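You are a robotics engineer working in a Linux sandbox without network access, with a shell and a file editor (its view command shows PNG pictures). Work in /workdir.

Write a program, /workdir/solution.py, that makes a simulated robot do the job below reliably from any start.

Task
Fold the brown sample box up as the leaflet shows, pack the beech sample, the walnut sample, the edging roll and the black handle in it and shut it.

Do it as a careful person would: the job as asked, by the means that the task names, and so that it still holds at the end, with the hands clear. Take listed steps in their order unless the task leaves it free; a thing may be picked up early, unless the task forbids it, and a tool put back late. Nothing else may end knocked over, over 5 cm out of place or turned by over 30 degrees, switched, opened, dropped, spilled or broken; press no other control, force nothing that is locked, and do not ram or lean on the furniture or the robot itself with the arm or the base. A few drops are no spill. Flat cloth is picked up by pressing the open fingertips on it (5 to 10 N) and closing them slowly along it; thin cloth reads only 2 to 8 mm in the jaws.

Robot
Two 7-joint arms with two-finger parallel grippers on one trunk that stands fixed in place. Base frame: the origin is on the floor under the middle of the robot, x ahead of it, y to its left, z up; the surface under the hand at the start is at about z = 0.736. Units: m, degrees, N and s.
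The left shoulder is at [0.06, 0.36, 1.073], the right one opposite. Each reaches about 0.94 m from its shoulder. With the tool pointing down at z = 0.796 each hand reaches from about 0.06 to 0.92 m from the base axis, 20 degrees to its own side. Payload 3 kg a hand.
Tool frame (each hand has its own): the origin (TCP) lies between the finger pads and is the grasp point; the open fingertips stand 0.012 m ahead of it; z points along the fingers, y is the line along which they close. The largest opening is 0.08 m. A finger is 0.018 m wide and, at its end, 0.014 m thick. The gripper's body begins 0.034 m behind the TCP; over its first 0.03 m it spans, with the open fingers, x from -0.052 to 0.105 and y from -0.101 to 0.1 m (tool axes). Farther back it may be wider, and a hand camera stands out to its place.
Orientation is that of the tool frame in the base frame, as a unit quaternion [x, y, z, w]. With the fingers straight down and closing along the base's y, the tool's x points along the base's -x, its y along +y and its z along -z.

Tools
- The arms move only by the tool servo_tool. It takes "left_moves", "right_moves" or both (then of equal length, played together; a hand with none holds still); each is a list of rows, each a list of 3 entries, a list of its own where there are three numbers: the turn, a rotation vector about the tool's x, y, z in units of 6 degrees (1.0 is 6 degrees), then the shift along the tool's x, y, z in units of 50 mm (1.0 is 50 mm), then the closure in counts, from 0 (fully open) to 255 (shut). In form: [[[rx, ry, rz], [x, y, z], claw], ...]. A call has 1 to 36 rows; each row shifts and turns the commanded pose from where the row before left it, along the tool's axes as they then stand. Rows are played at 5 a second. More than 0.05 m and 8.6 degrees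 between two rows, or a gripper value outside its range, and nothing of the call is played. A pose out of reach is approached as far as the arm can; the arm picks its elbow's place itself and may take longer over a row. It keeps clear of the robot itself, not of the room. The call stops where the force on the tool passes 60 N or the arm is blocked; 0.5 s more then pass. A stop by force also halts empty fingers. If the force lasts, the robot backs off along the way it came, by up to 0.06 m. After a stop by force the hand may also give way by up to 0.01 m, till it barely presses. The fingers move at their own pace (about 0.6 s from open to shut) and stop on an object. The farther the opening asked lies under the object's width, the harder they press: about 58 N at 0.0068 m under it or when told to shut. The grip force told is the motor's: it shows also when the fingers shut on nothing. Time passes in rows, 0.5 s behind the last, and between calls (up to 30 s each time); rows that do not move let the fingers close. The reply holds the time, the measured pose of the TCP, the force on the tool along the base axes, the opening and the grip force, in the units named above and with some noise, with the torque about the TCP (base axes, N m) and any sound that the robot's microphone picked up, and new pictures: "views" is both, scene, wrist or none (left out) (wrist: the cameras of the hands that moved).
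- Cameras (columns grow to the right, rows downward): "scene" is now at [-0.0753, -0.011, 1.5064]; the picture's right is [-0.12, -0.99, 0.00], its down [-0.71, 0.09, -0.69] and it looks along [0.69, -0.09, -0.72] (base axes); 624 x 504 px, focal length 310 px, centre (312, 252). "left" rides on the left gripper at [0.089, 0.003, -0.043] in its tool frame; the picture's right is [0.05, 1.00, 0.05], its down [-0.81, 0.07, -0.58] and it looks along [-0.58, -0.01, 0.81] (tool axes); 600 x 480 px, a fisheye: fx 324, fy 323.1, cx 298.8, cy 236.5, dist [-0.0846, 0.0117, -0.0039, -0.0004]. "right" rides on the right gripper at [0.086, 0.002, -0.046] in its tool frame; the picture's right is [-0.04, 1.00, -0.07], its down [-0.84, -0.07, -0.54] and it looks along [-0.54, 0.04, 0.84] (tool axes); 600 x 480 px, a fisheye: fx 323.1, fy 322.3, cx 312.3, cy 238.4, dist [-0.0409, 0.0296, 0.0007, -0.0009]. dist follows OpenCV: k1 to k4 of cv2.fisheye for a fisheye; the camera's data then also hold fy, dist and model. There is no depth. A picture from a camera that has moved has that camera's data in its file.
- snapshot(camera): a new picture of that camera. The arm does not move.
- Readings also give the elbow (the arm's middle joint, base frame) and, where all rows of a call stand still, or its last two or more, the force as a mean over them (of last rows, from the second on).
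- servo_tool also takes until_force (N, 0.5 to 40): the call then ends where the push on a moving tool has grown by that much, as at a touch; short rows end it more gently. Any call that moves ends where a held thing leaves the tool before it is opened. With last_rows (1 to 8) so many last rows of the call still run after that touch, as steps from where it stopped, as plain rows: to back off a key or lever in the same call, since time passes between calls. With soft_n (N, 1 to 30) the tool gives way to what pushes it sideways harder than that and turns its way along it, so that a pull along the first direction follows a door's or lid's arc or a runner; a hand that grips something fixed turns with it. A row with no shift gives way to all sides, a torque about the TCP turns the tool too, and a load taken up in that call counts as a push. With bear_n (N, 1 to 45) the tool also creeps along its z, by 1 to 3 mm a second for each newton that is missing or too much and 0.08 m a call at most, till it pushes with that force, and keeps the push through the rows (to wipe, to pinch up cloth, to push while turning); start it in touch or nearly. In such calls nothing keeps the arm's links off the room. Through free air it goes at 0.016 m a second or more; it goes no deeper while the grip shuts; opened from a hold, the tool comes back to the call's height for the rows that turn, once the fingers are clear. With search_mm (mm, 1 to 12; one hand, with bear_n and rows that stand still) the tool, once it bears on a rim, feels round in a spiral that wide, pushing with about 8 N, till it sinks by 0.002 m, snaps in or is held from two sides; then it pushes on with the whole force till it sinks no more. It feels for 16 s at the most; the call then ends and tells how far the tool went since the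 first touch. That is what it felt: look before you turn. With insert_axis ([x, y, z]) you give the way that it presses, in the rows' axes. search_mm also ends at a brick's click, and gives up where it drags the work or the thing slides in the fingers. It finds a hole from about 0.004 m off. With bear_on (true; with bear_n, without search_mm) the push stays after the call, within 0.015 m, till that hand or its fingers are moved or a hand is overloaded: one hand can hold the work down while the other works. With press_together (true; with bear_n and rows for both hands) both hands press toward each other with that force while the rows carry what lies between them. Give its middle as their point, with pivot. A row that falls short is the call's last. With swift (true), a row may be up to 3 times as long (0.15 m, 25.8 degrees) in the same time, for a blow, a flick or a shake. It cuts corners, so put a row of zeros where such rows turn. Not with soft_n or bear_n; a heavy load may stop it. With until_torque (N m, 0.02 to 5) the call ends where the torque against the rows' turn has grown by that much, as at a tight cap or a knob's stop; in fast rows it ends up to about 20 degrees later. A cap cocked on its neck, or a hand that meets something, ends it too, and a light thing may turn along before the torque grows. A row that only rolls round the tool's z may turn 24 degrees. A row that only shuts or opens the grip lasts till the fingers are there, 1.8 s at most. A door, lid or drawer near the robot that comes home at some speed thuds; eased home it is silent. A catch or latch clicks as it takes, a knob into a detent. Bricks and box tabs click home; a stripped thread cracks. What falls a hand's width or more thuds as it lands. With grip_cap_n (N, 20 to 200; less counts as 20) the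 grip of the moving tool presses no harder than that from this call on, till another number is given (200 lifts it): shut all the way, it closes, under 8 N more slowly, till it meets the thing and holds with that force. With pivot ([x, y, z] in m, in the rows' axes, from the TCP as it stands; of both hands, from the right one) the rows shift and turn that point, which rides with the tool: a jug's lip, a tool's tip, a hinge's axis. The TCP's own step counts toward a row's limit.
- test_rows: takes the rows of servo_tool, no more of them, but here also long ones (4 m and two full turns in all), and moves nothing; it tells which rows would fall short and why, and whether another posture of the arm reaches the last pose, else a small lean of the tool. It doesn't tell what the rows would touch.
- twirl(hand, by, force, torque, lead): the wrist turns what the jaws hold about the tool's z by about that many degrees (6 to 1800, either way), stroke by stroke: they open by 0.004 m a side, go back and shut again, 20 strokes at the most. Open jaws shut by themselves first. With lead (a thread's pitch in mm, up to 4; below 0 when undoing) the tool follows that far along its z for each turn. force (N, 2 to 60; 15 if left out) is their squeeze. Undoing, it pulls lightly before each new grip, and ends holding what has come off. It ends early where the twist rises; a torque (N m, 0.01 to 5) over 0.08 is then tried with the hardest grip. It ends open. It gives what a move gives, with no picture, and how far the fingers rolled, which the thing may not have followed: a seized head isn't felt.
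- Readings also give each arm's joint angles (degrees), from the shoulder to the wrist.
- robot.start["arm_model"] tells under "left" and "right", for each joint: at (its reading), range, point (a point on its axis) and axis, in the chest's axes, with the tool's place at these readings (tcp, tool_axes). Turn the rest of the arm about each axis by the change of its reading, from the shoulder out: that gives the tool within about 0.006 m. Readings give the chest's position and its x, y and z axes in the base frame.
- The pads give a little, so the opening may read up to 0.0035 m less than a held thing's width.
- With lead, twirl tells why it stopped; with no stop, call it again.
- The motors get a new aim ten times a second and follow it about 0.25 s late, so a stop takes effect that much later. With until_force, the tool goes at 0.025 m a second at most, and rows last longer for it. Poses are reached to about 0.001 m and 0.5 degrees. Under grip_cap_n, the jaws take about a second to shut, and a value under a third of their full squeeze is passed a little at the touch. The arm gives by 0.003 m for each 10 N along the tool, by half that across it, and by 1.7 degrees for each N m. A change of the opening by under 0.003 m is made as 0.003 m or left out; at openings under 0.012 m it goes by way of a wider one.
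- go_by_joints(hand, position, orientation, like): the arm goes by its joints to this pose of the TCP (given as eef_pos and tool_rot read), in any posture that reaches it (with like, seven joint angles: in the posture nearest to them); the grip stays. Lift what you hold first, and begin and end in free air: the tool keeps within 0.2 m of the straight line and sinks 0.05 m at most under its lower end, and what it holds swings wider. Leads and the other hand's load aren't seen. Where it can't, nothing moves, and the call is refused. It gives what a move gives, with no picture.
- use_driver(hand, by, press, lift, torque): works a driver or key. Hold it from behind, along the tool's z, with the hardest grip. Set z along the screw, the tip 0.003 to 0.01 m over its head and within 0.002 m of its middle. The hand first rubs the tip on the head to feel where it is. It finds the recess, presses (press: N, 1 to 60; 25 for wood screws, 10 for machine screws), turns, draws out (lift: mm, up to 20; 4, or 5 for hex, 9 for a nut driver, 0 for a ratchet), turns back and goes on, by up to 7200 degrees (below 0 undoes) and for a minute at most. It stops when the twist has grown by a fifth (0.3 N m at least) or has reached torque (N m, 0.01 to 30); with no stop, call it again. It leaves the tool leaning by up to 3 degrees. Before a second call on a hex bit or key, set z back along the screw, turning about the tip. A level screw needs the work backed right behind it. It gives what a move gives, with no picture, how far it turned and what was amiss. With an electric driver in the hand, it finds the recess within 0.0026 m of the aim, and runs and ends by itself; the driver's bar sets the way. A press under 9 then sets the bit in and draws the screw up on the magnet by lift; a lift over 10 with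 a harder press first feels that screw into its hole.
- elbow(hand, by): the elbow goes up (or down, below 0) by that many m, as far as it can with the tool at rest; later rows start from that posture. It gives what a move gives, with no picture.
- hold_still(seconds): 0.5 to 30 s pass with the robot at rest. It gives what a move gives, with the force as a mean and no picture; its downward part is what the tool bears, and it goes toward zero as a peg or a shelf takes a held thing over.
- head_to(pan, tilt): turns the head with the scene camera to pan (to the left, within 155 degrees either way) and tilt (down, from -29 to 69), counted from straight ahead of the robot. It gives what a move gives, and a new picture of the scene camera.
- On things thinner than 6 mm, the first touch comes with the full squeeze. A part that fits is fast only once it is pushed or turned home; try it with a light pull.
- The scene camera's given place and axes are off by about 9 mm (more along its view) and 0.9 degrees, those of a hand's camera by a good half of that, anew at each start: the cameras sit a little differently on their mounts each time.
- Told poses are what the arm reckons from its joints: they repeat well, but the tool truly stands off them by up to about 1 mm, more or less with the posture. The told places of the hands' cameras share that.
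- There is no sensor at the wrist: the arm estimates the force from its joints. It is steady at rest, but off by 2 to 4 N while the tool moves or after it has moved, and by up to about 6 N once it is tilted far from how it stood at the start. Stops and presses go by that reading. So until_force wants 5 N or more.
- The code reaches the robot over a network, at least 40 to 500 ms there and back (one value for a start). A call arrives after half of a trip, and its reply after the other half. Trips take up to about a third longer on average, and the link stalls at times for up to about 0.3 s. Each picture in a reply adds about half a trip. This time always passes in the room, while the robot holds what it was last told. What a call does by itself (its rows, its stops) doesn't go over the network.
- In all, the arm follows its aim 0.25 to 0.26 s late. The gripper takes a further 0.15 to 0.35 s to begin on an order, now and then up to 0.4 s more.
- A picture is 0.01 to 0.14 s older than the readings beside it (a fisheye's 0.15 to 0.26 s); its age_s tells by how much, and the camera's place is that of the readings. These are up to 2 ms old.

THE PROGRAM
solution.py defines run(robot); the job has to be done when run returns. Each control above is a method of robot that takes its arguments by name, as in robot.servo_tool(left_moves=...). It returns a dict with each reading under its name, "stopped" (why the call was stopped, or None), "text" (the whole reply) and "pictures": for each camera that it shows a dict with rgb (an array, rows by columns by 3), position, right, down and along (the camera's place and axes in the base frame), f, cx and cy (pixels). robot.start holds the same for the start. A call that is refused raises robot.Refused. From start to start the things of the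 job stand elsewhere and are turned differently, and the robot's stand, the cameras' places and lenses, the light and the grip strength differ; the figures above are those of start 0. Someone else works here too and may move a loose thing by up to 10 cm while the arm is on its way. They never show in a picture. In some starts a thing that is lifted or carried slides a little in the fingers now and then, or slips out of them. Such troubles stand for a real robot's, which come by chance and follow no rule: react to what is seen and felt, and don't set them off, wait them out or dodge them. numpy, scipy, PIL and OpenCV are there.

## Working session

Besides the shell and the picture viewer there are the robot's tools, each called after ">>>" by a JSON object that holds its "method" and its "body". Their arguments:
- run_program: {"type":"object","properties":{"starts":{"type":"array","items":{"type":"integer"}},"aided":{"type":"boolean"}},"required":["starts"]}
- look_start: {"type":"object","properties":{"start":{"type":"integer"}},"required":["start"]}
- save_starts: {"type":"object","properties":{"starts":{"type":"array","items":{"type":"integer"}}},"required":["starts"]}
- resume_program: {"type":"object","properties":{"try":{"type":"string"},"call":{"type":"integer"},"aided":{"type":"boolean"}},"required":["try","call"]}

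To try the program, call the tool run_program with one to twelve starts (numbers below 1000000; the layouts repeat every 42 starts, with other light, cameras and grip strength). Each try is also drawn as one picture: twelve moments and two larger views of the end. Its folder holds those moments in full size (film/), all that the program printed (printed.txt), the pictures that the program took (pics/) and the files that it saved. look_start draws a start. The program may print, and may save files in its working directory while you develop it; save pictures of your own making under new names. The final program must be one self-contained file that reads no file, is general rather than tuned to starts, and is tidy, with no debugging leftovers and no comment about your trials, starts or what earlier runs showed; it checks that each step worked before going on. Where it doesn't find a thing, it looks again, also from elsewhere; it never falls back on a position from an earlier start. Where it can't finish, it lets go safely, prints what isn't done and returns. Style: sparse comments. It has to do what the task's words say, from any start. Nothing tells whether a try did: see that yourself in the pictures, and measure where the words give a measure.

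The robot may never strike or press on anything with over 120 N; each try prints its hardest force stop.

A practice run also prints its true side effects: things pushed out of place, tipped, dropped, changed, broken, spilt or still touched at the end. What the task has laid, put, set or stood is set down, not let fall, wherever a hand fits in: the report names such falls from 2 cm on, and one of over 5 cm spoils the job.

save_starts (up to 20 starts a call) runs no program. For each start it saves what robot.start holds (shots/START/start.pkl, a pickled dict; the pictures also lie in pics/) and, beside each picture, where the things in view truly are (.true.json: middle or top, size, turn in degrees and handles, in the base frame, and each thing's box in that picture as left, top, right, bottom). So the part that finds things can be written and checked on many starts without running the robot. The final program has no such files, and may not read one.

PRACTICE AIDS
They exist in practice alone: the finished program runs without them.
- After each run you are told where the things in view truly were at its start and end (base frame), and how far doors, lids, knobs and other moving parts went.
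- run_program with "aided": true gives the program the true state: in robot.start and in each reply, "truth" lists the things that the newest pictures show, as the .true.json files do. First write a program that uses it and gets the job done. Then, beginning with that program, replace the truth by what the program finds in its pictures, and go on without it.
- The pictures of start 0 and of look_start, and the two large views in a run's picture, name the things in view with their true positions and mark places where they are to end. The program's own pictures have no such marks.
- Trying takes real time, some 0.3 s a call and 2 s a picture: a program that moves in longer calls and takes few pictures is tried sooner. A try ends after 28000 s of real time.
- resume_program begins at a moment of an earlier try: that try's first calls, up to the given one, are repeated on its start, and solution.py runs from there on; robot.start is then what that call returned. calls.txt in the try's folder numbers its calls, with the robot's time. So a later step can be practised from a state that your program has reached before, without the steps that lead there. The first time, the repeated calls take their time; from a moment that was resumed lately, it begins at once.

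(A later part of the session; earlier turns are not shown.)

>>> {"method": "run_program", "body": {"starts": [184,178,180,151,153,154,155,156,157,158], "aided": true}}

```text
start 184: the program ran to its end; ended at 1023 s after 585 calls; force stops 0; side effects: none; picture: runs/079_start184/film.png
truly, at the start (base frame, m): brown sample box middle [0.492, 0.124, 0.749], turned 27.0 degrees; beech sample middle [0.697, 0.025, 0.756], turned 32.0 degrees; brown sample box inside top [0.491, 0.125, 0.75], turned 27.0 degrees; walnut sample middle [0.664, -0.277, 0.756], turned -54.0 degrees; edging roll middle [0.606, -0.137, 0.757], turned -47.0 degrees; black handle middle [0.756, -0.198, 0.753], turned 3.0 degrees; brown sample box back wall middle [0.443, 0.218, 0.749], turned to -0.0 degrees (shut 90.0, open 0.0); brown sample box inner wall middle [0.566, -0.02, 0.749], turned to 0.0 degrees (shut 90.0, open 0.0); brown sample box right side middle [0.591, 0.174, 0.749], turned to 0.0 degrees (shut 90.0, open 0.0); brown sample box right back ear middle [0.542, 0.268, 0.749], turned to 0.0 degrees (shut 90.0, open 0.0); brown sample box wall top middle [0.553, 0.004, 0.749], turned to -0.0 degrees (shut 90.0, open 0.0); brown sample box left side middle [0.393, 0.073, 0.749], turned to 0.0 degrees (shut 90.0, open 0.0); brown sample box left back ear middle [0.345, 0.167, 0.749], turned to 0.0 degrees (shut 90.0, open 0.0); brown sample box front wall middle [0.54, 0.029, 0.749], turned to -0.0 degrees (shut 90.0, open 0.0); brown sample box lid middle [0.397, 0.308, 0.749], turned to 0.0 degrees (shut 90.0, open 0.0); brown sample box right lid wing middle [0.485, 0.357, 0.749], turned to 0.0 degrees (shut 90.0, open 0.0)
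truly, at the end (base frame, m): brown sample box middle [0.547, 0.068, 0.749], turned 9.0 degrees; aerial coupler middle [0.573, -0.556, 0.766], turned -84.0 degrees; large grommet cover middle [0.644, -0.56, 0.765], turned -84.0 degrees; large grommet middle [0.728, -0.551, 0.762], turned -84.0 degrees
truly, parts that move: brown sample box back wall turns from 90 (shut) to 0 (open) degrees: -0 at the start, -2 to 90.5 on the way, 87.4 at the end; brown sample box inner wall turns from 90 (shut) to 0 (open) degrees: 0 at the start, 0 to 109.6 on the way, 89.3 at the end; brown sample box right side turns from 90 (shut) to 0 (open) degrees: 0 at the start, 0 to 153.9 on the way, 90.3 at the end; brown sample box right back ear turns from 90 (shut) to 0 (open) degrees: 0 at the start, -56.2 to 153.5 on the way, 89.4 at the end; brown sample box wall top turns from 90 (shut) to 0 (open) degrees: -0 at the start, -0 to 97.3 on the way, 89.9 at the end; brown sample box left side turns from 90 (shut) to 0 (open) degrees: 0 at the start, 0 to 155.5 on the way, 89.9 at the end; brown sample box left back ear turns from 90 (shut) to 0 (open) degrees: 0 at the start, -61.4 to 154.2 on the way, 89.4 at the end; brown sample box front wall turns from 90 (shut) to 0 (open) degrees: -0 at the start, -0 to 90.8 on the way, 89.4 at the end

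start 178: the program ran to its end; ended at 1148 s after 605 calls; force stops 0; side effects: none; picture: runs/079_start178/film.png
truly, at the start (base frame, m): brown sample box middle [0.609, 0.01, 0.744], turned -3.0 degrees; beech sample middle [0.834, -0.131, 0.751], turned 177.0 degrees; brown sample box inside top [0.609, 0.011, 0.746], turned -3.0 degrees; walnut sample middle [0.712, -0.248, 0.751], turned 11.0 degrees; edging roll middle [0.826, -0.275, 0.752], turned -170.0 degrees; black handle middle [0.582, -0.337, 0.749], turned 31.0 degrees; brown sample box left side middle [0.498, 0.016, 0.744], turned to 0.0 degrees (shut 90.0, open 0.0); aerial coupler middle [0.579, -0.578, 0.761], turned -85.0 degrees; brown sample box left back ear middle [0.504, 0.121, 0.744], turned to 0.0 degrees (shut 90.0, open 0.0); large grommet cover middle [0.65, -0.584, 0.76], turned -85.0 degrees; brown sample box left front ear middle [0.493, -0.092, 0.744], turned to -0.0 degrees (shut 90.0, open 0.0); brown sample box left lid wing middle [0.52, 0.225, 0.744], turned to 0.0 degrees (shut 90.0, open 0.0); brown sample box back wall middle [0.615, 0.116, 0.744], turned to -0.0 degrees (shut 90.0, open 0.0); large grommet middle [0.734, -0.576, 0.757], turned -85.0 degrees; brown sample box front wall middle [0.604, -0.097, 0.744], turned to -0.0 degrees (shut 90.0, open 0.0); brown sample box lid middle [0.621, 0.217, 0.744], turned to 0.0 degrees (shut 90.0, open 0.0)
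truly, at the end (base frame, m): brown sample box middle [0.548, 0.068, 0.744], turned 10.0 degrees; aerial coupler middle [0.579, -0.578, 0.761], turned -85.0 degrees; large grommet cover middle [0.65, -0.584, 0.76], turned -85.0 degrees; large grommet middle [0.734, -0.576, 0.757], turned -85.0 degrees
truly, parts that move: brown sample box left side turns from 90 (shut) to 0 (open) degrees: 0 at the start, 0 to 155.1 on the way, 89.8 at the end; brown sample box left back ear turns from 90 (shut) to 0 (open) degrees: 0 at the start, -60.1 to 153 on the way, 89.4 at the end; brown sample box left front ear turns from 90 (shut) to 0 (open) degrees: -0 at the start, -60.1 to 148.8 on the way, 89.6 at the end; brown sample box left lid wing turns from 90 (shut) to 0 (open) degrees: 0 at the start, 0 to 157.3 on the way, 92.8 at the end; brown sample box back wall turns from 90 (shut) to 0 (open) degrees: -0 at the start, -1.9 to 90.5 on the way, 87.3 at the end; brown sample box front wall turns from 90 (shut) to 0 (open) degrees: -0 at the start, -4.7 to 91 on the way, 89.4 at the end; brown sample box lid turns from 90 (shut) to 0 (open) degrees: 0 at the start, -0.8 to 91.6 on the way, 91.6 at the end; brown sample box lid flap turns from 90 (shut) to 0 (open) degrees: 0 at the start, 0 to 102.7 on the way, 87.9 at the end

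start 180: the program ran to its end; ended at 1248 s after 620 calls; force stops 0; side effects: none; picture: runs/079_start180/film.png
truly, at the start (base frame, m): brown sample box middle [0.607, 0.144, 0.739], turned 42.0 degrees; beech sample middle [0.77, -0.007, 0.747], turned 13.0 degrees; brown sample box inside top [0.606, 0.146, 0.74], turned 42.0 degrees; walnut sample middle [0.608, -0.181, 0.747], turned -31.0 degrees; edging roll middle [0.564, -0.061, 0.747], turned 0.0 degrees; black handle middle [0.77, -0.16, 0.743], turned -38.0 degrees; brown sample box back wall middle [0.535, 0.223, 0.739], turned to -0.0 degrees (shut 90.0, open 0.0); brown sample box right back ear middle [0.617, 0.297, 0.739], turned to 0.0 degrees (shut 90.0, open 0.0); brown sample box right side middle [0.689, 0.219, 0.739], turned to 0.0 degrees (shut 90.0, open 0.0); brown sample box lid middle [0.467, 0.297, 0.739], turned to 0.0 degrees (shut 90.0, open 0.0); brown sample box left back ear middle [0.454, 0.147, 0.739], turned to 0.0 degrees (shut 90.0, open 0.0); brown sample box right lid wing middle [0.539, 0.368, 0.739], turned to 0.0 degrees (shut 90.0, open 0.0); brown sample box left side middle [0.525, 0.069, 0.739], turned to 0.0 degrees (shut 90.0, open 0.0); brown sample box front wall middle [0.679, 0.066, 0.739], turned to -0.0 degrees (shut 90.0, open 0.0); brown sample box right front ear middle [0.761, 0.14, 0.739], turned to -0.0 degrees (shut 90.0, open 0.0); brown sample box left lid wing middle [0.39, 0.231, 0.739], turned to 0.0 degrees (shut 90.0, open 0.0)
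truly, at the end (base frame, m): brown sample box middle [0.546, 0.066, 0.739], turned 10.0 degrees; aerial coupler middle [0.55, -0.493, 0.756], turned -91.0 degrees; large grommet cover middle [0.62, -0.506, 0.755], turned -91.0 degrees; large grommet middle [0.705, -0.508, 0.752], turned -91.0 degrees
truly, parts that move: brown sample box back wall turns from 90 (shut) to 0 (open) degrees: -0 at the start, -2 to 90.5 on the way, 87.4 at the end; brown sample box right back ear turns from 90 (shut) to 0 (open) degrees: 0 at the start, -59.1 to 154.3 on the way, 89.4 at the end; brown sample box right side turns from 90 (shut) to 0 (open) degrees: 0 at the start, 0 to 154.8 on the way, 90 at the end; brown sample box lid turns from 90 (shut) to 0 (open) degrees: 0 at the start, -0.8 to 92.4 on the way, 92.4 at the end; brown sample box left back ear turns from 90 (shut) to 0 (open) degrees: 0 at the start, -56.9 to 153 on the way, 89.4 at the end; brown sample box right lid wing turns from 90 (shut) to 0 (open) degrees: 0 at the start, 0 to 158.7 on the way, 93.7 at the end; brown sample box left side turns from 90 (shut) to 0 (open) degrees: 0 at the start, 0 to 154.1 on the way, 89.8 at the end; brown sample box front wall turns from 90 (shut) to 0 (open) degrees: -0 at the start, -5.2 to 90.9 on the way, 89.4 at the end

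start 151: the program ran to its end; ended at 995 s after 559 calls; force stops 0; side effects: none; picture: runs/079_start151/film.png
truly, at the start (base frame, m): brown sample box middle [0.663, 0.19, 0.738], turned -3.0 degrees; beech sample middle [0.528, -0.047, 0.745], turned -48.0 degrees; brown sample box inside top [0.663, 0.192, 0.739], turned -3.0 degrees; walnut sample middle [0.661, -0.295, 0.745], turned 111.0 degrees; edging roll middle [0.784, -0.119, 0.745], turned -170.0 degrees; black handle middle [0.597, -0.173, 0.742], turned -88.0 degrees; brown sample box left side middle [0.552, 0.196, 0.738], turned to 0.0 degrees (shut 90.0, open 0.0); brown sample box left back ear middle [0.558, 0.302, 0.738], turned to 0.0 degrees (shut 90.0, open 0.0); large grommet cover middle [0.606, -0.517, 0.754], turned -86.0 degrees; brown sample box left front ear middle [0.546, 0.089, 0.738], turned to -0.0 degrees (shut 90.0, open 0.0); aerial coupler middle [0.535, -0.51, 0.755], turned -86.0 degrees; large grommet middle [0.691, -0.511, 0.751], turned -86.0 degrees; brown sample box back wall middle [0.668, 0.296, 0.738], turned to -0.0 degrees (shut 90.0, open 0.0); brown sample box front wall middle [0.657, 0.084, 0.738], turned to -0.0 degrees (shut 90.0, open 0.0); brown sample box wall top middle [0.655, 0.056, 0.738], turned to -0.0 degrees (shut 90.0, open 0.0); brown sample box inner wall middle [0.654, 0.029, 0.738], turned to 0.0 degrees (shut 90.0, open 0.0)
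truly, at the end (base frame, m): brown sample box middle [0.545, 0.065, 0.738], turned 10.0 degrees; beech sample middle [0.521, 0.102, 0.748], turned 14.0 degrees; aerial coupler middle [0.535, -0.51, 0.755], turned -86.0 degrees; large grommet cover middle [0.606, -0.517, 0.754], turned -86.0 degrees; large grommet middle [0.691, -0.511, 0.751], turned -86.0 degrees
truly, parts that move: brown sample box left side turns from 90 (shut) to 0 (open) degrees: 0 at the start, 0 to 154.4 on the way, 89.4 at the end; brown sample box left back ear turns from 90 (shut) to 0 (open) degrees: 0 at the start, -57.7 to 154.6 on the way, 89.4 at the end; brown sample box left front ear turns from 90 (shut) to 0 (open) degrees: -0 at the start, -57.8 to 150.5 on the way, 89.6 at the end; brown sample box back wall turns from 90 (shut) to 0 (open) degrees: -0 at the start, -1.9 to 90.5 on the way, 87.4 at the end; brown sample box front wall turns from 90 (shut) to 0 (open) degrees: -0 at the start, -0 to 90.9 on the way, 89.4 at the end; brown sample box wall top turns from 90 (shut) to 0 (open) degrees: -0 at the start, -0 to 98 on the way, 90.3 at the end; brown sample box inner wall turns from 90 (shut) to 0 (open) degrees: 0 at the start, 0 to 109 on the way, 88.9 at the end; brown sample box left lid wing turns from 90 (shut) to 0 (open) degrees: 0 at the start, 0 to 156 on the way, 92.1 at the end

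start 153: the program ran to its end; ended at 989 s after 551 calls; force stops 0; side effects: none; picture: runs/079_start153/film.png
truly, at the start (base frame, m): brown sample box middle [0.626, -0.001, 0.734], turned 108.0 degrees; beech sample middle [0.608, -0.248, 0.742], turned -6.0 degrees; brown sample box inside top [0.625, -0.001, 0.736], turned 108.0 degrees; walnut sample middle [0.695, -0.217, 0.742], turned -144.0 degrees; edging roll middle [0.931, -0.292, 0.742], turned -111.0 degrees; black handle middle [0.781, -0.301, 0.739], turned 50.0 degrees; brown sample box right side middle [0.592, 0.105, 0.734], turned to 0.0 degrees (shut 90.0, open 0.0); brown sample box right back ear middle [0.491, 0.073, 0.734], turned to 0.0 degrees (shut 90.0, open 0.0); brown sample box left lid wing middle [0.457, -0.161, 0.734], turned to 0.0 degrees (shut 90.0, open 0.0); brown sample box left back ear middle [0.56, -0.139, 0.734], turned to 0.0 degrees (shut 90.0, open 0.0); brown sample box right front ear middle [0.694, 0.138, 0.734], turned to -0.0 degrees (shut 90.0, open 0.0); brown sample box back wall middle [0.525, -0.033, 0.734], turned to -0.0 degrees (shut 90.0, open 0.0); aerial coupler middle [0.574, -0.62, 0.751], turned -92.0 degrees; brown sample box right lid wing middle [0.395, 0.031, 0.734], turned to 0.0 degrees (shut 90.0, open 0.0); brown sample box left side middle [0.66, -0.106, 0.734], turned to 0.0 degrees (shut 90.0, open 0.0); large grommet cover middle [0.643, -0.635, 0.75], turned -92.0 degrees
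truly, at the end (base frame, m): brown sample box middle [0.549, 0.066, 0.734], turned 9.0 degrees; beech sample middle [0.525, 0.103, 0.745], turned 13.0 degrees; aerial coupler middle [0.574, -0.62, 0.751], turned -92.0 degrees; large grommet cover middle [0.643, -0.635, 0.75], turned -92.0 degrees; large grommet middle [0.728, -0.638, 0.747], turned -92.0 degrees
truly, parts that move: brown sample box right side turns from 90 (shut) to 0 (open) degrees: 0 at the start, 0 to 154.7 on the way, 90.6 at the end; brown sample box right back ear turns from 90 (shut) to 0 (open) degrees: 0 at the start, -58.7 to 155.6 on the way, 90 at the end; brown sample box left lid wing turns from 90 (shut) to 0 (open) degrees: 0 at the start, 0 to 155.2 on the way, 91.8 at the end; brown sample box left back ear turns from 90 (shut) to 0 (open) degrees: 0 at the start, -45.1 to 156.5 on the way, 89.9 at the end; brown sample box right front ear turns from 90 (shut) to 0 (open) degrees: -0 at the start, -58.7 to 149.9 on the way, 89.6 at the end; brown sample box back wall turns from 90 (shut) to 0 (open) degrees: -0 at the start, -1.9 to 90.6 on the way, 86.4 at the end; brown sample box right lid wing turns from 90 (shut) to 0 (open) degrees: 0 at the start, 0 to 159.9 on the way, 96.1 at the end; brown sample box left side turns from 90 (shut) to 0 (open) degrees: 0 at the start, 0 to 150.9 on the way, 89.5 at the end

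start 154: the program ran to its end; ended at 1021 s after 582 calls; force stops 0; side effects: none; picture: runs/079_start154/film.png
truly, at the start (base frame, m): brown sample box middle [0.597, 0.133, 0.732], turned 136.0 degrees; beech sample middle [0.838, -0.144, 0.74], turned -122.0 degrees; brown sample box inside top [0.596, 0.132, 0.733], turned 136.0 degrees; walnut sample middle [0.715, -0.109, 0.74], turned 87.0 degrees; edging roll middle [0.673, -0.18, 0.74], turned -9.0 degrees; black handle middle [0.846, -0.243, 0.737], turned -112.0 degrees; brown sample box left lid wing middle [0.523, -0.088, 0.732], turned to 0.0 degrees (shut 90.0, open 0.0); brown sample box front wall middle [0.671, 0.21, 0.732], turned to -0.0 degrees (shut 90.0, open 0.0); brown sample box right front ear middle [0.592, 0.288, 0.732], turned to -0.0 degrees (shut 90.0, open 0.0); brown sample box wall top middle [0.69, 0.23, 0.732], turned to -0.0 degrees (shut 90.0, open 0.0); brown sample box lid flap middle [0.386, -0.085, 0.732], turned to 0.0 degrees (shut 90.0, open 0.0); brown sample box inner wall middle [0.709, 0.25, 0.732], turned to 0.0 degrees (shut 90.0, open 0.0); brown sample box right side middle [0.517, 0.211, 0.732], turned to 0.0 degrees (shut 90.0, open 0.0); brown sample box lid middle [0.453, -0.016, 0.732], turned to 0.0 degrees (shut 90.0, open 0.0); brown sample box left front ear middle [0.752, 0.134, 0.732], turned to -0.0 degrees (shut 90.0, open 0.0); brown sample box left back ear middle [0.603, -0.02, 0.732], turned to 0.0 degrees (shut 90.0, open 0.0)
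truly, at the end (base frame, m): brown sample box middle [0.546, 0.07, 0.732], turned 10.0 degrees; aerial coupler middle [0.559, -0.527, 0.749], turned -92.0 degrees; large grommet cover middle [0.628, -0.542, 0.748], turned -92.0 degrees; large grommet middle [0.713, -0.545, 0.745], turned -92.0 degrees
truly, parts that move: brown sample box left lid wing turns from 90 (shut) to 0 (open) degrees: 0 at the start, 0 to 156 on the way, 92.1 at the end; brown sample box front wall turns from 90 (shut) to 0 (open) degrees: -0 at the start, -5.2 to 90.9 on the way, 89.4 at the end; brown sample box right front ear turns from 90 (shut) to 0 (open) degrees: -0 at the start, -53.4 to 148.3 on the way, 89.6 at the end; brown sample box wall top turns from 90 (shut) to 0 (open) degrees: -0 at the start, -2 to 97.5 on the way, 90.7 at the end; brown sample box lid flap turns from 90 (shut) to 0 (open) degrees: 0 at the start, 0 to 104.9 on the way, 87.8 at the end; brown sample box inner wall turns from 90 (shut) to 0 (open) degrees: 0 at the start, -1.5 to 104.6 on the way, 88.5 at the end; brown sample box right side turns from 90 (shut) to 0 (open) degrees: 0 at the start, 0 to 153.1 on the way, 90.3 at the end; brown sample box lid turns from 90 (shut) to 0 (open) degrees: 0 at the start, -0.8 to 91.6 on the way, 91.6 at the end

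start 155: the program ran to its end; ended at 1095 s after 607 calls; force stops 1, the hardest at 60 N; side effects: none; picture: runs/079_start155/film.png
truly, at the start (base frame, m): brown sample box middle [0.629, 0.287, 0.75], turned 37.0 degrees; beech sample middle [0.748, -0.072, 0.757], turned 94.0 degrees; brown sample box inside top [0.628, 0.288, 0.751], turned 37.0 degrees; walnut sample middle [0.62, -0.081, 0.757], turned 103.0 degrees; edging roll middle [0.802, -0.145, 0.757], turned 158.0 degrees; black handle middle [0.653, -0.195, 0.755], turned -63.0 degrees; large grommet cover middle [0.572, -0.444, 0.766], turned -92.0 degrees; large grommet middle [0.657, -0.446, 0.763], turned -92.0 degrees; brown sample box left side middle [0.54, 0.22, 0.75], turned to 0.0 degrees (shut 90.0, open 0.0); aerial coupler middle [0.502, -0.43, 0.767], turned -92.0 degrees; brown sample box left back ear middle [0.477, 0.305, 0.75], turned to 0.0 degrees (shut 90.0, open 0.0); brown sample box left front ear middle [0.604, 0.134, 0.75], turned to -0.0 degrees (shut 90.0, open 0.0); brown sample box back wall middle [0.566, 0.372, 0.75], turned to -0.0 degrees (shut 90.0, open 0.0); brown sample box front wall middle [0.693, 0.201, 0.75], turned to -0.0 degrees (shut 90.0, open 0.0); brown sample box wall top middle [0.709, 0.179, 0.75], turned to -0.0 degrees (shut 90.0, open 0.0); brown sample box left lid wing middle [0.423, 0.396, 0.75], turned to 0.0 degrees (shut 90.0, open 0.0)
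truly, at the end (base frame, m): brown sample box middle [0.544, 0.066, 0.75], turned 11.0 degrees; aerial coupler middle [0.502, -0.43, 0.767], turned -92.0 degrees; large grommet cover middle [0.572, -0.444, 0.766], turned -92.0 degrees; large grommet middle [0.657, -0.446, 0.763], turned -92.0 degrees
truly, parts that move: brown sample box left side turns from 90 (shut) to 0 (open) degrees: 0 at the start, 0 to 152.9 on the way, 89.6 at the end; brown sample box left back ear turns from 90 (shut) to 0 (open) degrees: 0 at the start, -52.6 to 153.5 on the way, 89.4 at the end; brown sample box left front ear turns from 90 (shut) to 0 (open) degrees: -0 at the start, -52.6 to 146.5 on the way, 89.6 at the end; brown sample box back wall turns from 90 (shut) to 0 (open) degrees: -0 at the start, -1.9 to 90.5 on the way, 87.4 at the end; brown sample box front wall turns from 90 (shut) to 0 (open) degrees: -0 at the start, -0 to 90.9 on the way, 89.4 at the end; brown sample box wall top turns from 90 (shut) to 0 (open) degrees: -0 at the start, -0 to 97.8 on the way, 90.2 at the end; brown sample box left lid wing turns from 90 (shut) to 0 (open) degrees: 0 at the start, 0 to 157.5 on the way, 93 at the end; brown sample box lid flap turns from 90 (shut) to 0 (open) degrees: 0 at the start, 0 to 107.3 on the way, 87.8 at the end

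start 156: the program ran to its end; ended at 1122 s after 533 calls; force stops 0; side effects: none; picture: runs/079_start156/film.png
truly, at the start (base frame, m): brown sample box middle [0.654, 0.046, 0.737], turned 2.0 degrees; beech sample middle [0.742, -0.326, 0.744], turned 57.0 degrees; brown sample box inside top [0.654, 0.048, 0.738], turned 2.0 degrees; walnut sample middle [0.636, -0.358, 0.744], turned 70.0 degrees; edging roll middle [0.817, -0.154, 0.745], turned -56.0 degrees; black handle middle [0.74, -0.255, 0.741], turned 79.0 degrees; aerial coupler middle [0.567, -0.58, 0.754], turned -91.0 degrees; large grommet cover middle [0.636, -0.594, 0.753], turned -91.0 degrees; brown sample box left back ear middle [0.539, 0.147, 0.737], turned to 0.0 degrees (shut 90.0, open 0.0); brown sample box back wall middle [0.65, 0.152, 0.737], turned to -0.0 degrees (shut 90.0, open 0.0); brown sample box left lid wing middle [0.545, 0.252, 0.737], turned to 0.0 degrees (shut 90.0, open 0.0); brown sample box lid middle [0.646, 0.253, 0.737], turned to 0.0 degrees (shut 90.0, open 0.0); brown sample box left side middle [0.543, 0.041, 0.737], turned to 0.0 degrees (shut 90.0, open 0.0); large grommet middle [0.721, -0.596, 0.75], turned -91.0 degrees; brown sample box right back ear middle [0.761, 0.156, 0.737], turned to 0.0 degrees (shut 90.0, open 0.0); brown sample box right lid wing middle [0.746, 0.26, 0.737], turned to 0.0 degrees (shut 90.0, open 0.0)
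truly, at the end (base frame, m): brown sample box middle [0.55, 0.07, 0.737], turned 10.0 degrees; brown sample box inside top [0.55, 0.072, 0.738], turned 10.0 degrees; aerial coupler middle [0.567, -0.58, 0.754], turned -91.0 degrees; large grommet cover middle [0.636, -0.594, 0.753], turned -91.0 degrees; large grommet middle [0.721, -0.596, 0.75], turned -91.0 degrees
truly, parts that move: brown sample box left back ear turns from 90 (shut) to 0 (open) degrees: 0 at the start, -58.9 to 155.4 on the way, 89.4 at the end; brown sample box back wall turns from 90 (shut) to 0 (open) degrees: -0 at the start, -2 to 90.6 on the way, 87.4 at the end; brown sample box left lid wing turns from 90 (shut) to 0 (open) degrees: 0 at the start, 0 to 156.4 on the way, 92.7 at the end; brown sample box lid turns from 90 (shut) to 0 (open) degrees: 0 at the start, -0.8 to 92.4 on the way, 92.4 at the end; brown sample box left side turns from 90 (shut) to 0 (open) degrees: 0 at the start, 0 to 154.8 on the way, 89.2 at the end; brown sample box right back ear turns from 90 (shut) to 0 (open) degrees: 0 at the start, -57.2 to 156.2 on the way, 89.4 at the end; brown sample box right lid wing turns from 90 (shut) to 0 (open) degrees: 0 at the start, 0 to 155.9 on the way, 92.4 at the end; brown sample box lid flap turns from 90 (shut) to 0 (open) degrees: 0 at the start, 0 to 105 on the way, 87.2 at the end

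start 157: the program ran to its end; ended at 1178 s after 686 calls; force stops 0; side effects: none; picture: runs/079_start157/film.png
truly, at the start (base frame, m): brown sample box middle [0.585, 0.225, 0.732], turned 132.0 degrees; beech sample middle [0.586, -0.101, 0.74], turned 32.0 degrees; brown sample box inside top [0.583, 0.224, 0.734], turned 132.0 degrees; walnut sample middle [0.839, -0.223, 0.74], turned -91.0 degrees; edging roll middle [0.586, -0.192, 0.741], turned 72.0 degrees; black handle middle [0.656, 0.005, 0.737], turned 70.0 degrees; aerial coupler middle [0.609, -0.5, 0.749], turned -83.0 degrees; large grommet cover middle [0.68, -0.503, 0.748], turned -83.0 degrees; brown sample box front wall middle [0.664, 0.296, 0.732], turned to -0.0 degrees (shut 90.0, open 0.0); brown sample box right side middle [0.511, 0.309, 0.732], turned to 0.0 degrees (shut 90.0, open 0.0); brown sample box wall top middle [0.685, 0.314, 0.732], turned to -0.0 degrees (shut 90.0, open 0.0); brown sample box right front ear middle [0.591, 0.38, 0.732], turned to -0.0 degrees (shut 90.0, open 0.0); brown sample box back wall middle [0.505, 0.155, 0.732], turned to -0.0 degrees (shut 90.0, open 0.0); brown sample box left side middle [0.658, 0.142, 0.732], turned to 0.0 degrees (shut 90.0, open 0.0); large grommet middle [0.764, -0.493, 0.745], turned -83.0 degrees; brown sample box inner wall middle [0.706, 0.333, 0.732], turned to 0.0 degrees (shut 90.0, open 0.0)
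truly, at the end (base frame, m): brown sample box middle [0.547, 0.067, 0.732], turned 9.0 degrees; aerial coupler middle [0.609, -0.5, 0.749], turned -83.0 degrees; large grommet cover middle [0.68, -0.503, 0.748], turned -83.0 degrees; large grommet middle [0.764, -0.493, 0.745], turned -83.0 degrees
truly, parts that move: brown sample box front wall turns from 90 (shut) to 0 (open) degrees: -0 at the start, -1.8 to 90.9 on the way, 89.4 at the end; brown sample box right side turns from 90 (shut) to 0 (open) degrees: 0 at the start, 0 to 151.8 on the way, 89.8 at the end; brown sample box wall top turns from 90 (shut) to 0 (open) degrees: -0 at the start, -1.6 to 97.1 on the way, 90.3 at the end; brown sample box right front ear turns from 90 (shut) to 0 (open) degrees: -0 at the start, -48.6 to 147 on the way, 89.6 at the end; brown sample box back wall turns from 90 (shut) to 0 (open) degrees: -0 at the start, -1.9 to 90.5 on the way, 87.4 at the end; brown sample box left side turns from 90 (shut) to 0 (open) degrees: 0 at the start, 0 to 151.9 on the way, 89.4 at the end; brown sample box inner wall turns from 90 (shut) to 0 (open) degrees: 0 at the start, -1.6 to 111 on the way, 88.8 at the end; brown sample box right back ear turns from 90 (shut) to 0 (open) degrees: 0 at the start, -48.6 to 153.5 on the way, 89.4 at the end

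start 158: the program ran to its end; ended at 942 s after 552 calls; force stops 0; side effects: none; picture: runs/079_start158/film.png
truly, at the start (base frame, m): brown sample box middle [0.56, 0.122, 0.749], turned 100.0 degrees; beech sample middle [0.496, -0.17, 0.757], turned 150.0 degrees; brown sample box inside top [0.558, 0.121, 0.751], turned 100.0 degrees; walnut sample middle [0.699, -0.28, 0.757], turned -158.0 degrees; edging roll middle [0.683, -0.053, 0.757], turned 40.0 degrees; black handle middle [0.663, -0.179, 0.754], turned -16.0 degrees; brown sample box right front ear middle [0.646, 0.25, 0.749], turned to -0.0 degrees (shut 90.0, open 0.0); brown sample box right side middle [0.54, 0.231, 0.749], turned to 0.0 degrees (shut 90.0, open 0.0); brown sample box front wall middle [0.664, 0.141, 0.749], turned to -0.0 degrees (shut 90.0, open 0.0); brown sample box wall top middle [0.692, 0.146, 0.749], turned to -0.0 degrees (shut 90.0, open 0.0); brown sample box inner wall middle [0.719, 0.15, 0.749], turned to 0.0 degrees (shut 90.0, open 0.0); brown sample box right back ear middle [0.436, 0.212, 0.749], turned to 0.0 degrees (shut 90.0, open 0.0); brown sample box left front ear middle [0.685, 0.032, 0.749], turned to -0.0 degrees (shut 90.0, open 0.0); leaflet middle [0.923, 0.101, 0.881], turned -97.0 degrees; brown sample box back wall middle [0.455, 0.103, 0.749], turned to -0.0 degrees (shut 90.0, open 0.0); brown sample box left side middle [0.58, 0.012, 0.749], turned to 0.0 degrees (shut 90.0, open 0.0)
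truly, at the end (base frame, m): brown sample box middle [0.549, 0.065, 0.749], turned 10.0 degrees; aerial coupler middle [0.457, -0.555, 0.767], turned -95.0 degrees; large grommet cover middle [0.526, -0.573, 0.766], turned -95.0 degrees; large grommet middle [0.61, -0.581, 0.763], turned -95.0 degrees
truly, parts that move: brown sample box right front ear turns from 90 (shut) to 0 (open) degrees: -0 at the start, -47.1 to 148.1 on the way, 89.6 at the end; brown sample box right side turns from 90 (shut) to 0 (open) degrees: 0 at the start, 0 to 151.4 on the way, 89.8 at the end; brown sample box front wall turns from 90 (shut) to 0 (open) degrees: -0 at the start, -0 to 90.9 on the way, 89.4 at the end; brown sample box wall top turns from 90 (shut) to 0 (open) degrees: -0 at the start, -0 to 98 on the way, 90.3 at the end; brown sample box inner wall turns from 90 (shut) to 0 (open) degrees: 0 at the start, 0 to 111.1 on the way, 88.9 at the end; brown sample box right back ear turns from 90 (shut) to 0 (open) degrees: 0 at the start, -47.1 to 155.3 on the way, 89.4 at the end; brown sample box left front ear turns from 90 (shut) to 0 (open) degrees: -0 at the start, -58.1 to 148.9 on the way, 89.6 at the end; brown sample box back wall turns from 90 (shut) to 0 (open) degrees: -0 at the start, -1.9 to 90.6 on the way, 87.4 at the end
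```

```bash
cd /workdir; dev/q 10; tail -qn2 runs/079*/log.txt | grep -v real
```

```text
== 079_start151: 
  ! 57 STOP row 6 (right hand): touch [8 c294 lock 24 top=90.4 ff27.8 grips(7, 269)] 
== 079_start153: [8 c290 lock 23 top=92.9 ff29.2 grips(6, 266)] 
  ! 516 look err [-3.6 -0.1 -0.1] 
== 079_start154: [8 c315 lock 24 top=90.6 ff33.9 grips(6, 290)] [12 c448 back=36/41] 
  ! 580 look err [-0.6  5.6  0.4] 
== 079_start155: [8 c314 lock 24 top=90.3 ff25.6 grips(6, 289)] 
  ! 368 STOP row 9 (left hand): the force on the tool passed its limit a 
  FAILED 368 row 9 (left hand): the force on the tool passed its limit at 60 N (the readings are from after the stop)
  ! 605 look err [0.2 5.9 0.2] 
== 079_start156: [8 c270 lock 24 top=89.7 ff35.8 grips(7, 245)] [12 c401 back=36/41] 
  ! 440 STOP row 6 (right hand): touch 
== 079_start157: 
  ! 52 STOP row 3 (right hand): the held thing left the tool; the comma 
  FAILED 52 row 3 (right hand): the held thing left the tool
  ! 56 STOP row 1 (right hand): the held thing left the tool; the comma 
  ! 168 second lever ('side', -1) 
  FAILED 183 a panel does not stand up [2 c230 side-=0/0 side-=0/0] [8 c422 lock 24 top=90.4 ff32.9 grips(7, 397)] 
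  ! 684 look err [-0.9  3.4  0.2] 
== 079_start158: [8 c290 lock 24 top=90.4 ff25.6 grips(5, 265)] 
== 079_start178: 
  FAILED 149 a panel does not stand up [3 c193 side+=64/0 side+=64/0 side+=0/0] [8 c342 lock 24 top=90.2 ff32.1] 
  ! 603 look err [-0.4  3.8  0.1] 
== 079_start180: 
  ! 119 second lever ('side', -1) [2 c137 side-=0/0] [8 c332 lock 24 top=90.1 ff28.3 grips(6, 307)] 
  ! 520 edging roll not seen 
  ! 520 see edging roll err [ 84.2 -56. ] 0 
  ! 526 edging roll not seen 
  ! 526 see edging roll err [ 84.2 -56. ] 0 
== 079_start184: [8 c295 lock 30 top=90.1 ff21.2 grips(7, 264)] [12 c428 back=36/42] 
  ! 436 beech sample not seen 
  ! 436 see beech sample err [ 61.9 -16.6] -1 
  ! 442 beech sample not seen 
  ! 442 see beech sample err [ 61.9 -16.6] -1 
17 utting the box c559 t993 lid=89/92
17 utting the box c551 t988 lid=89/82
17 utting the box c582 t1020 lid=90/92
17 utting the box c607 t1093 lid=90/92
17 utting the box c533 t1121 lid=92/92
17 utting the box c686 t1177 lid=90/92
17 utting the box c552 t941 lid=89/92
17 utting the box c605 t1147 lid=90/92
17 utting the box c620 t1247 lid=90/92
17 utting the box c585 t1022 lid=89/92
```

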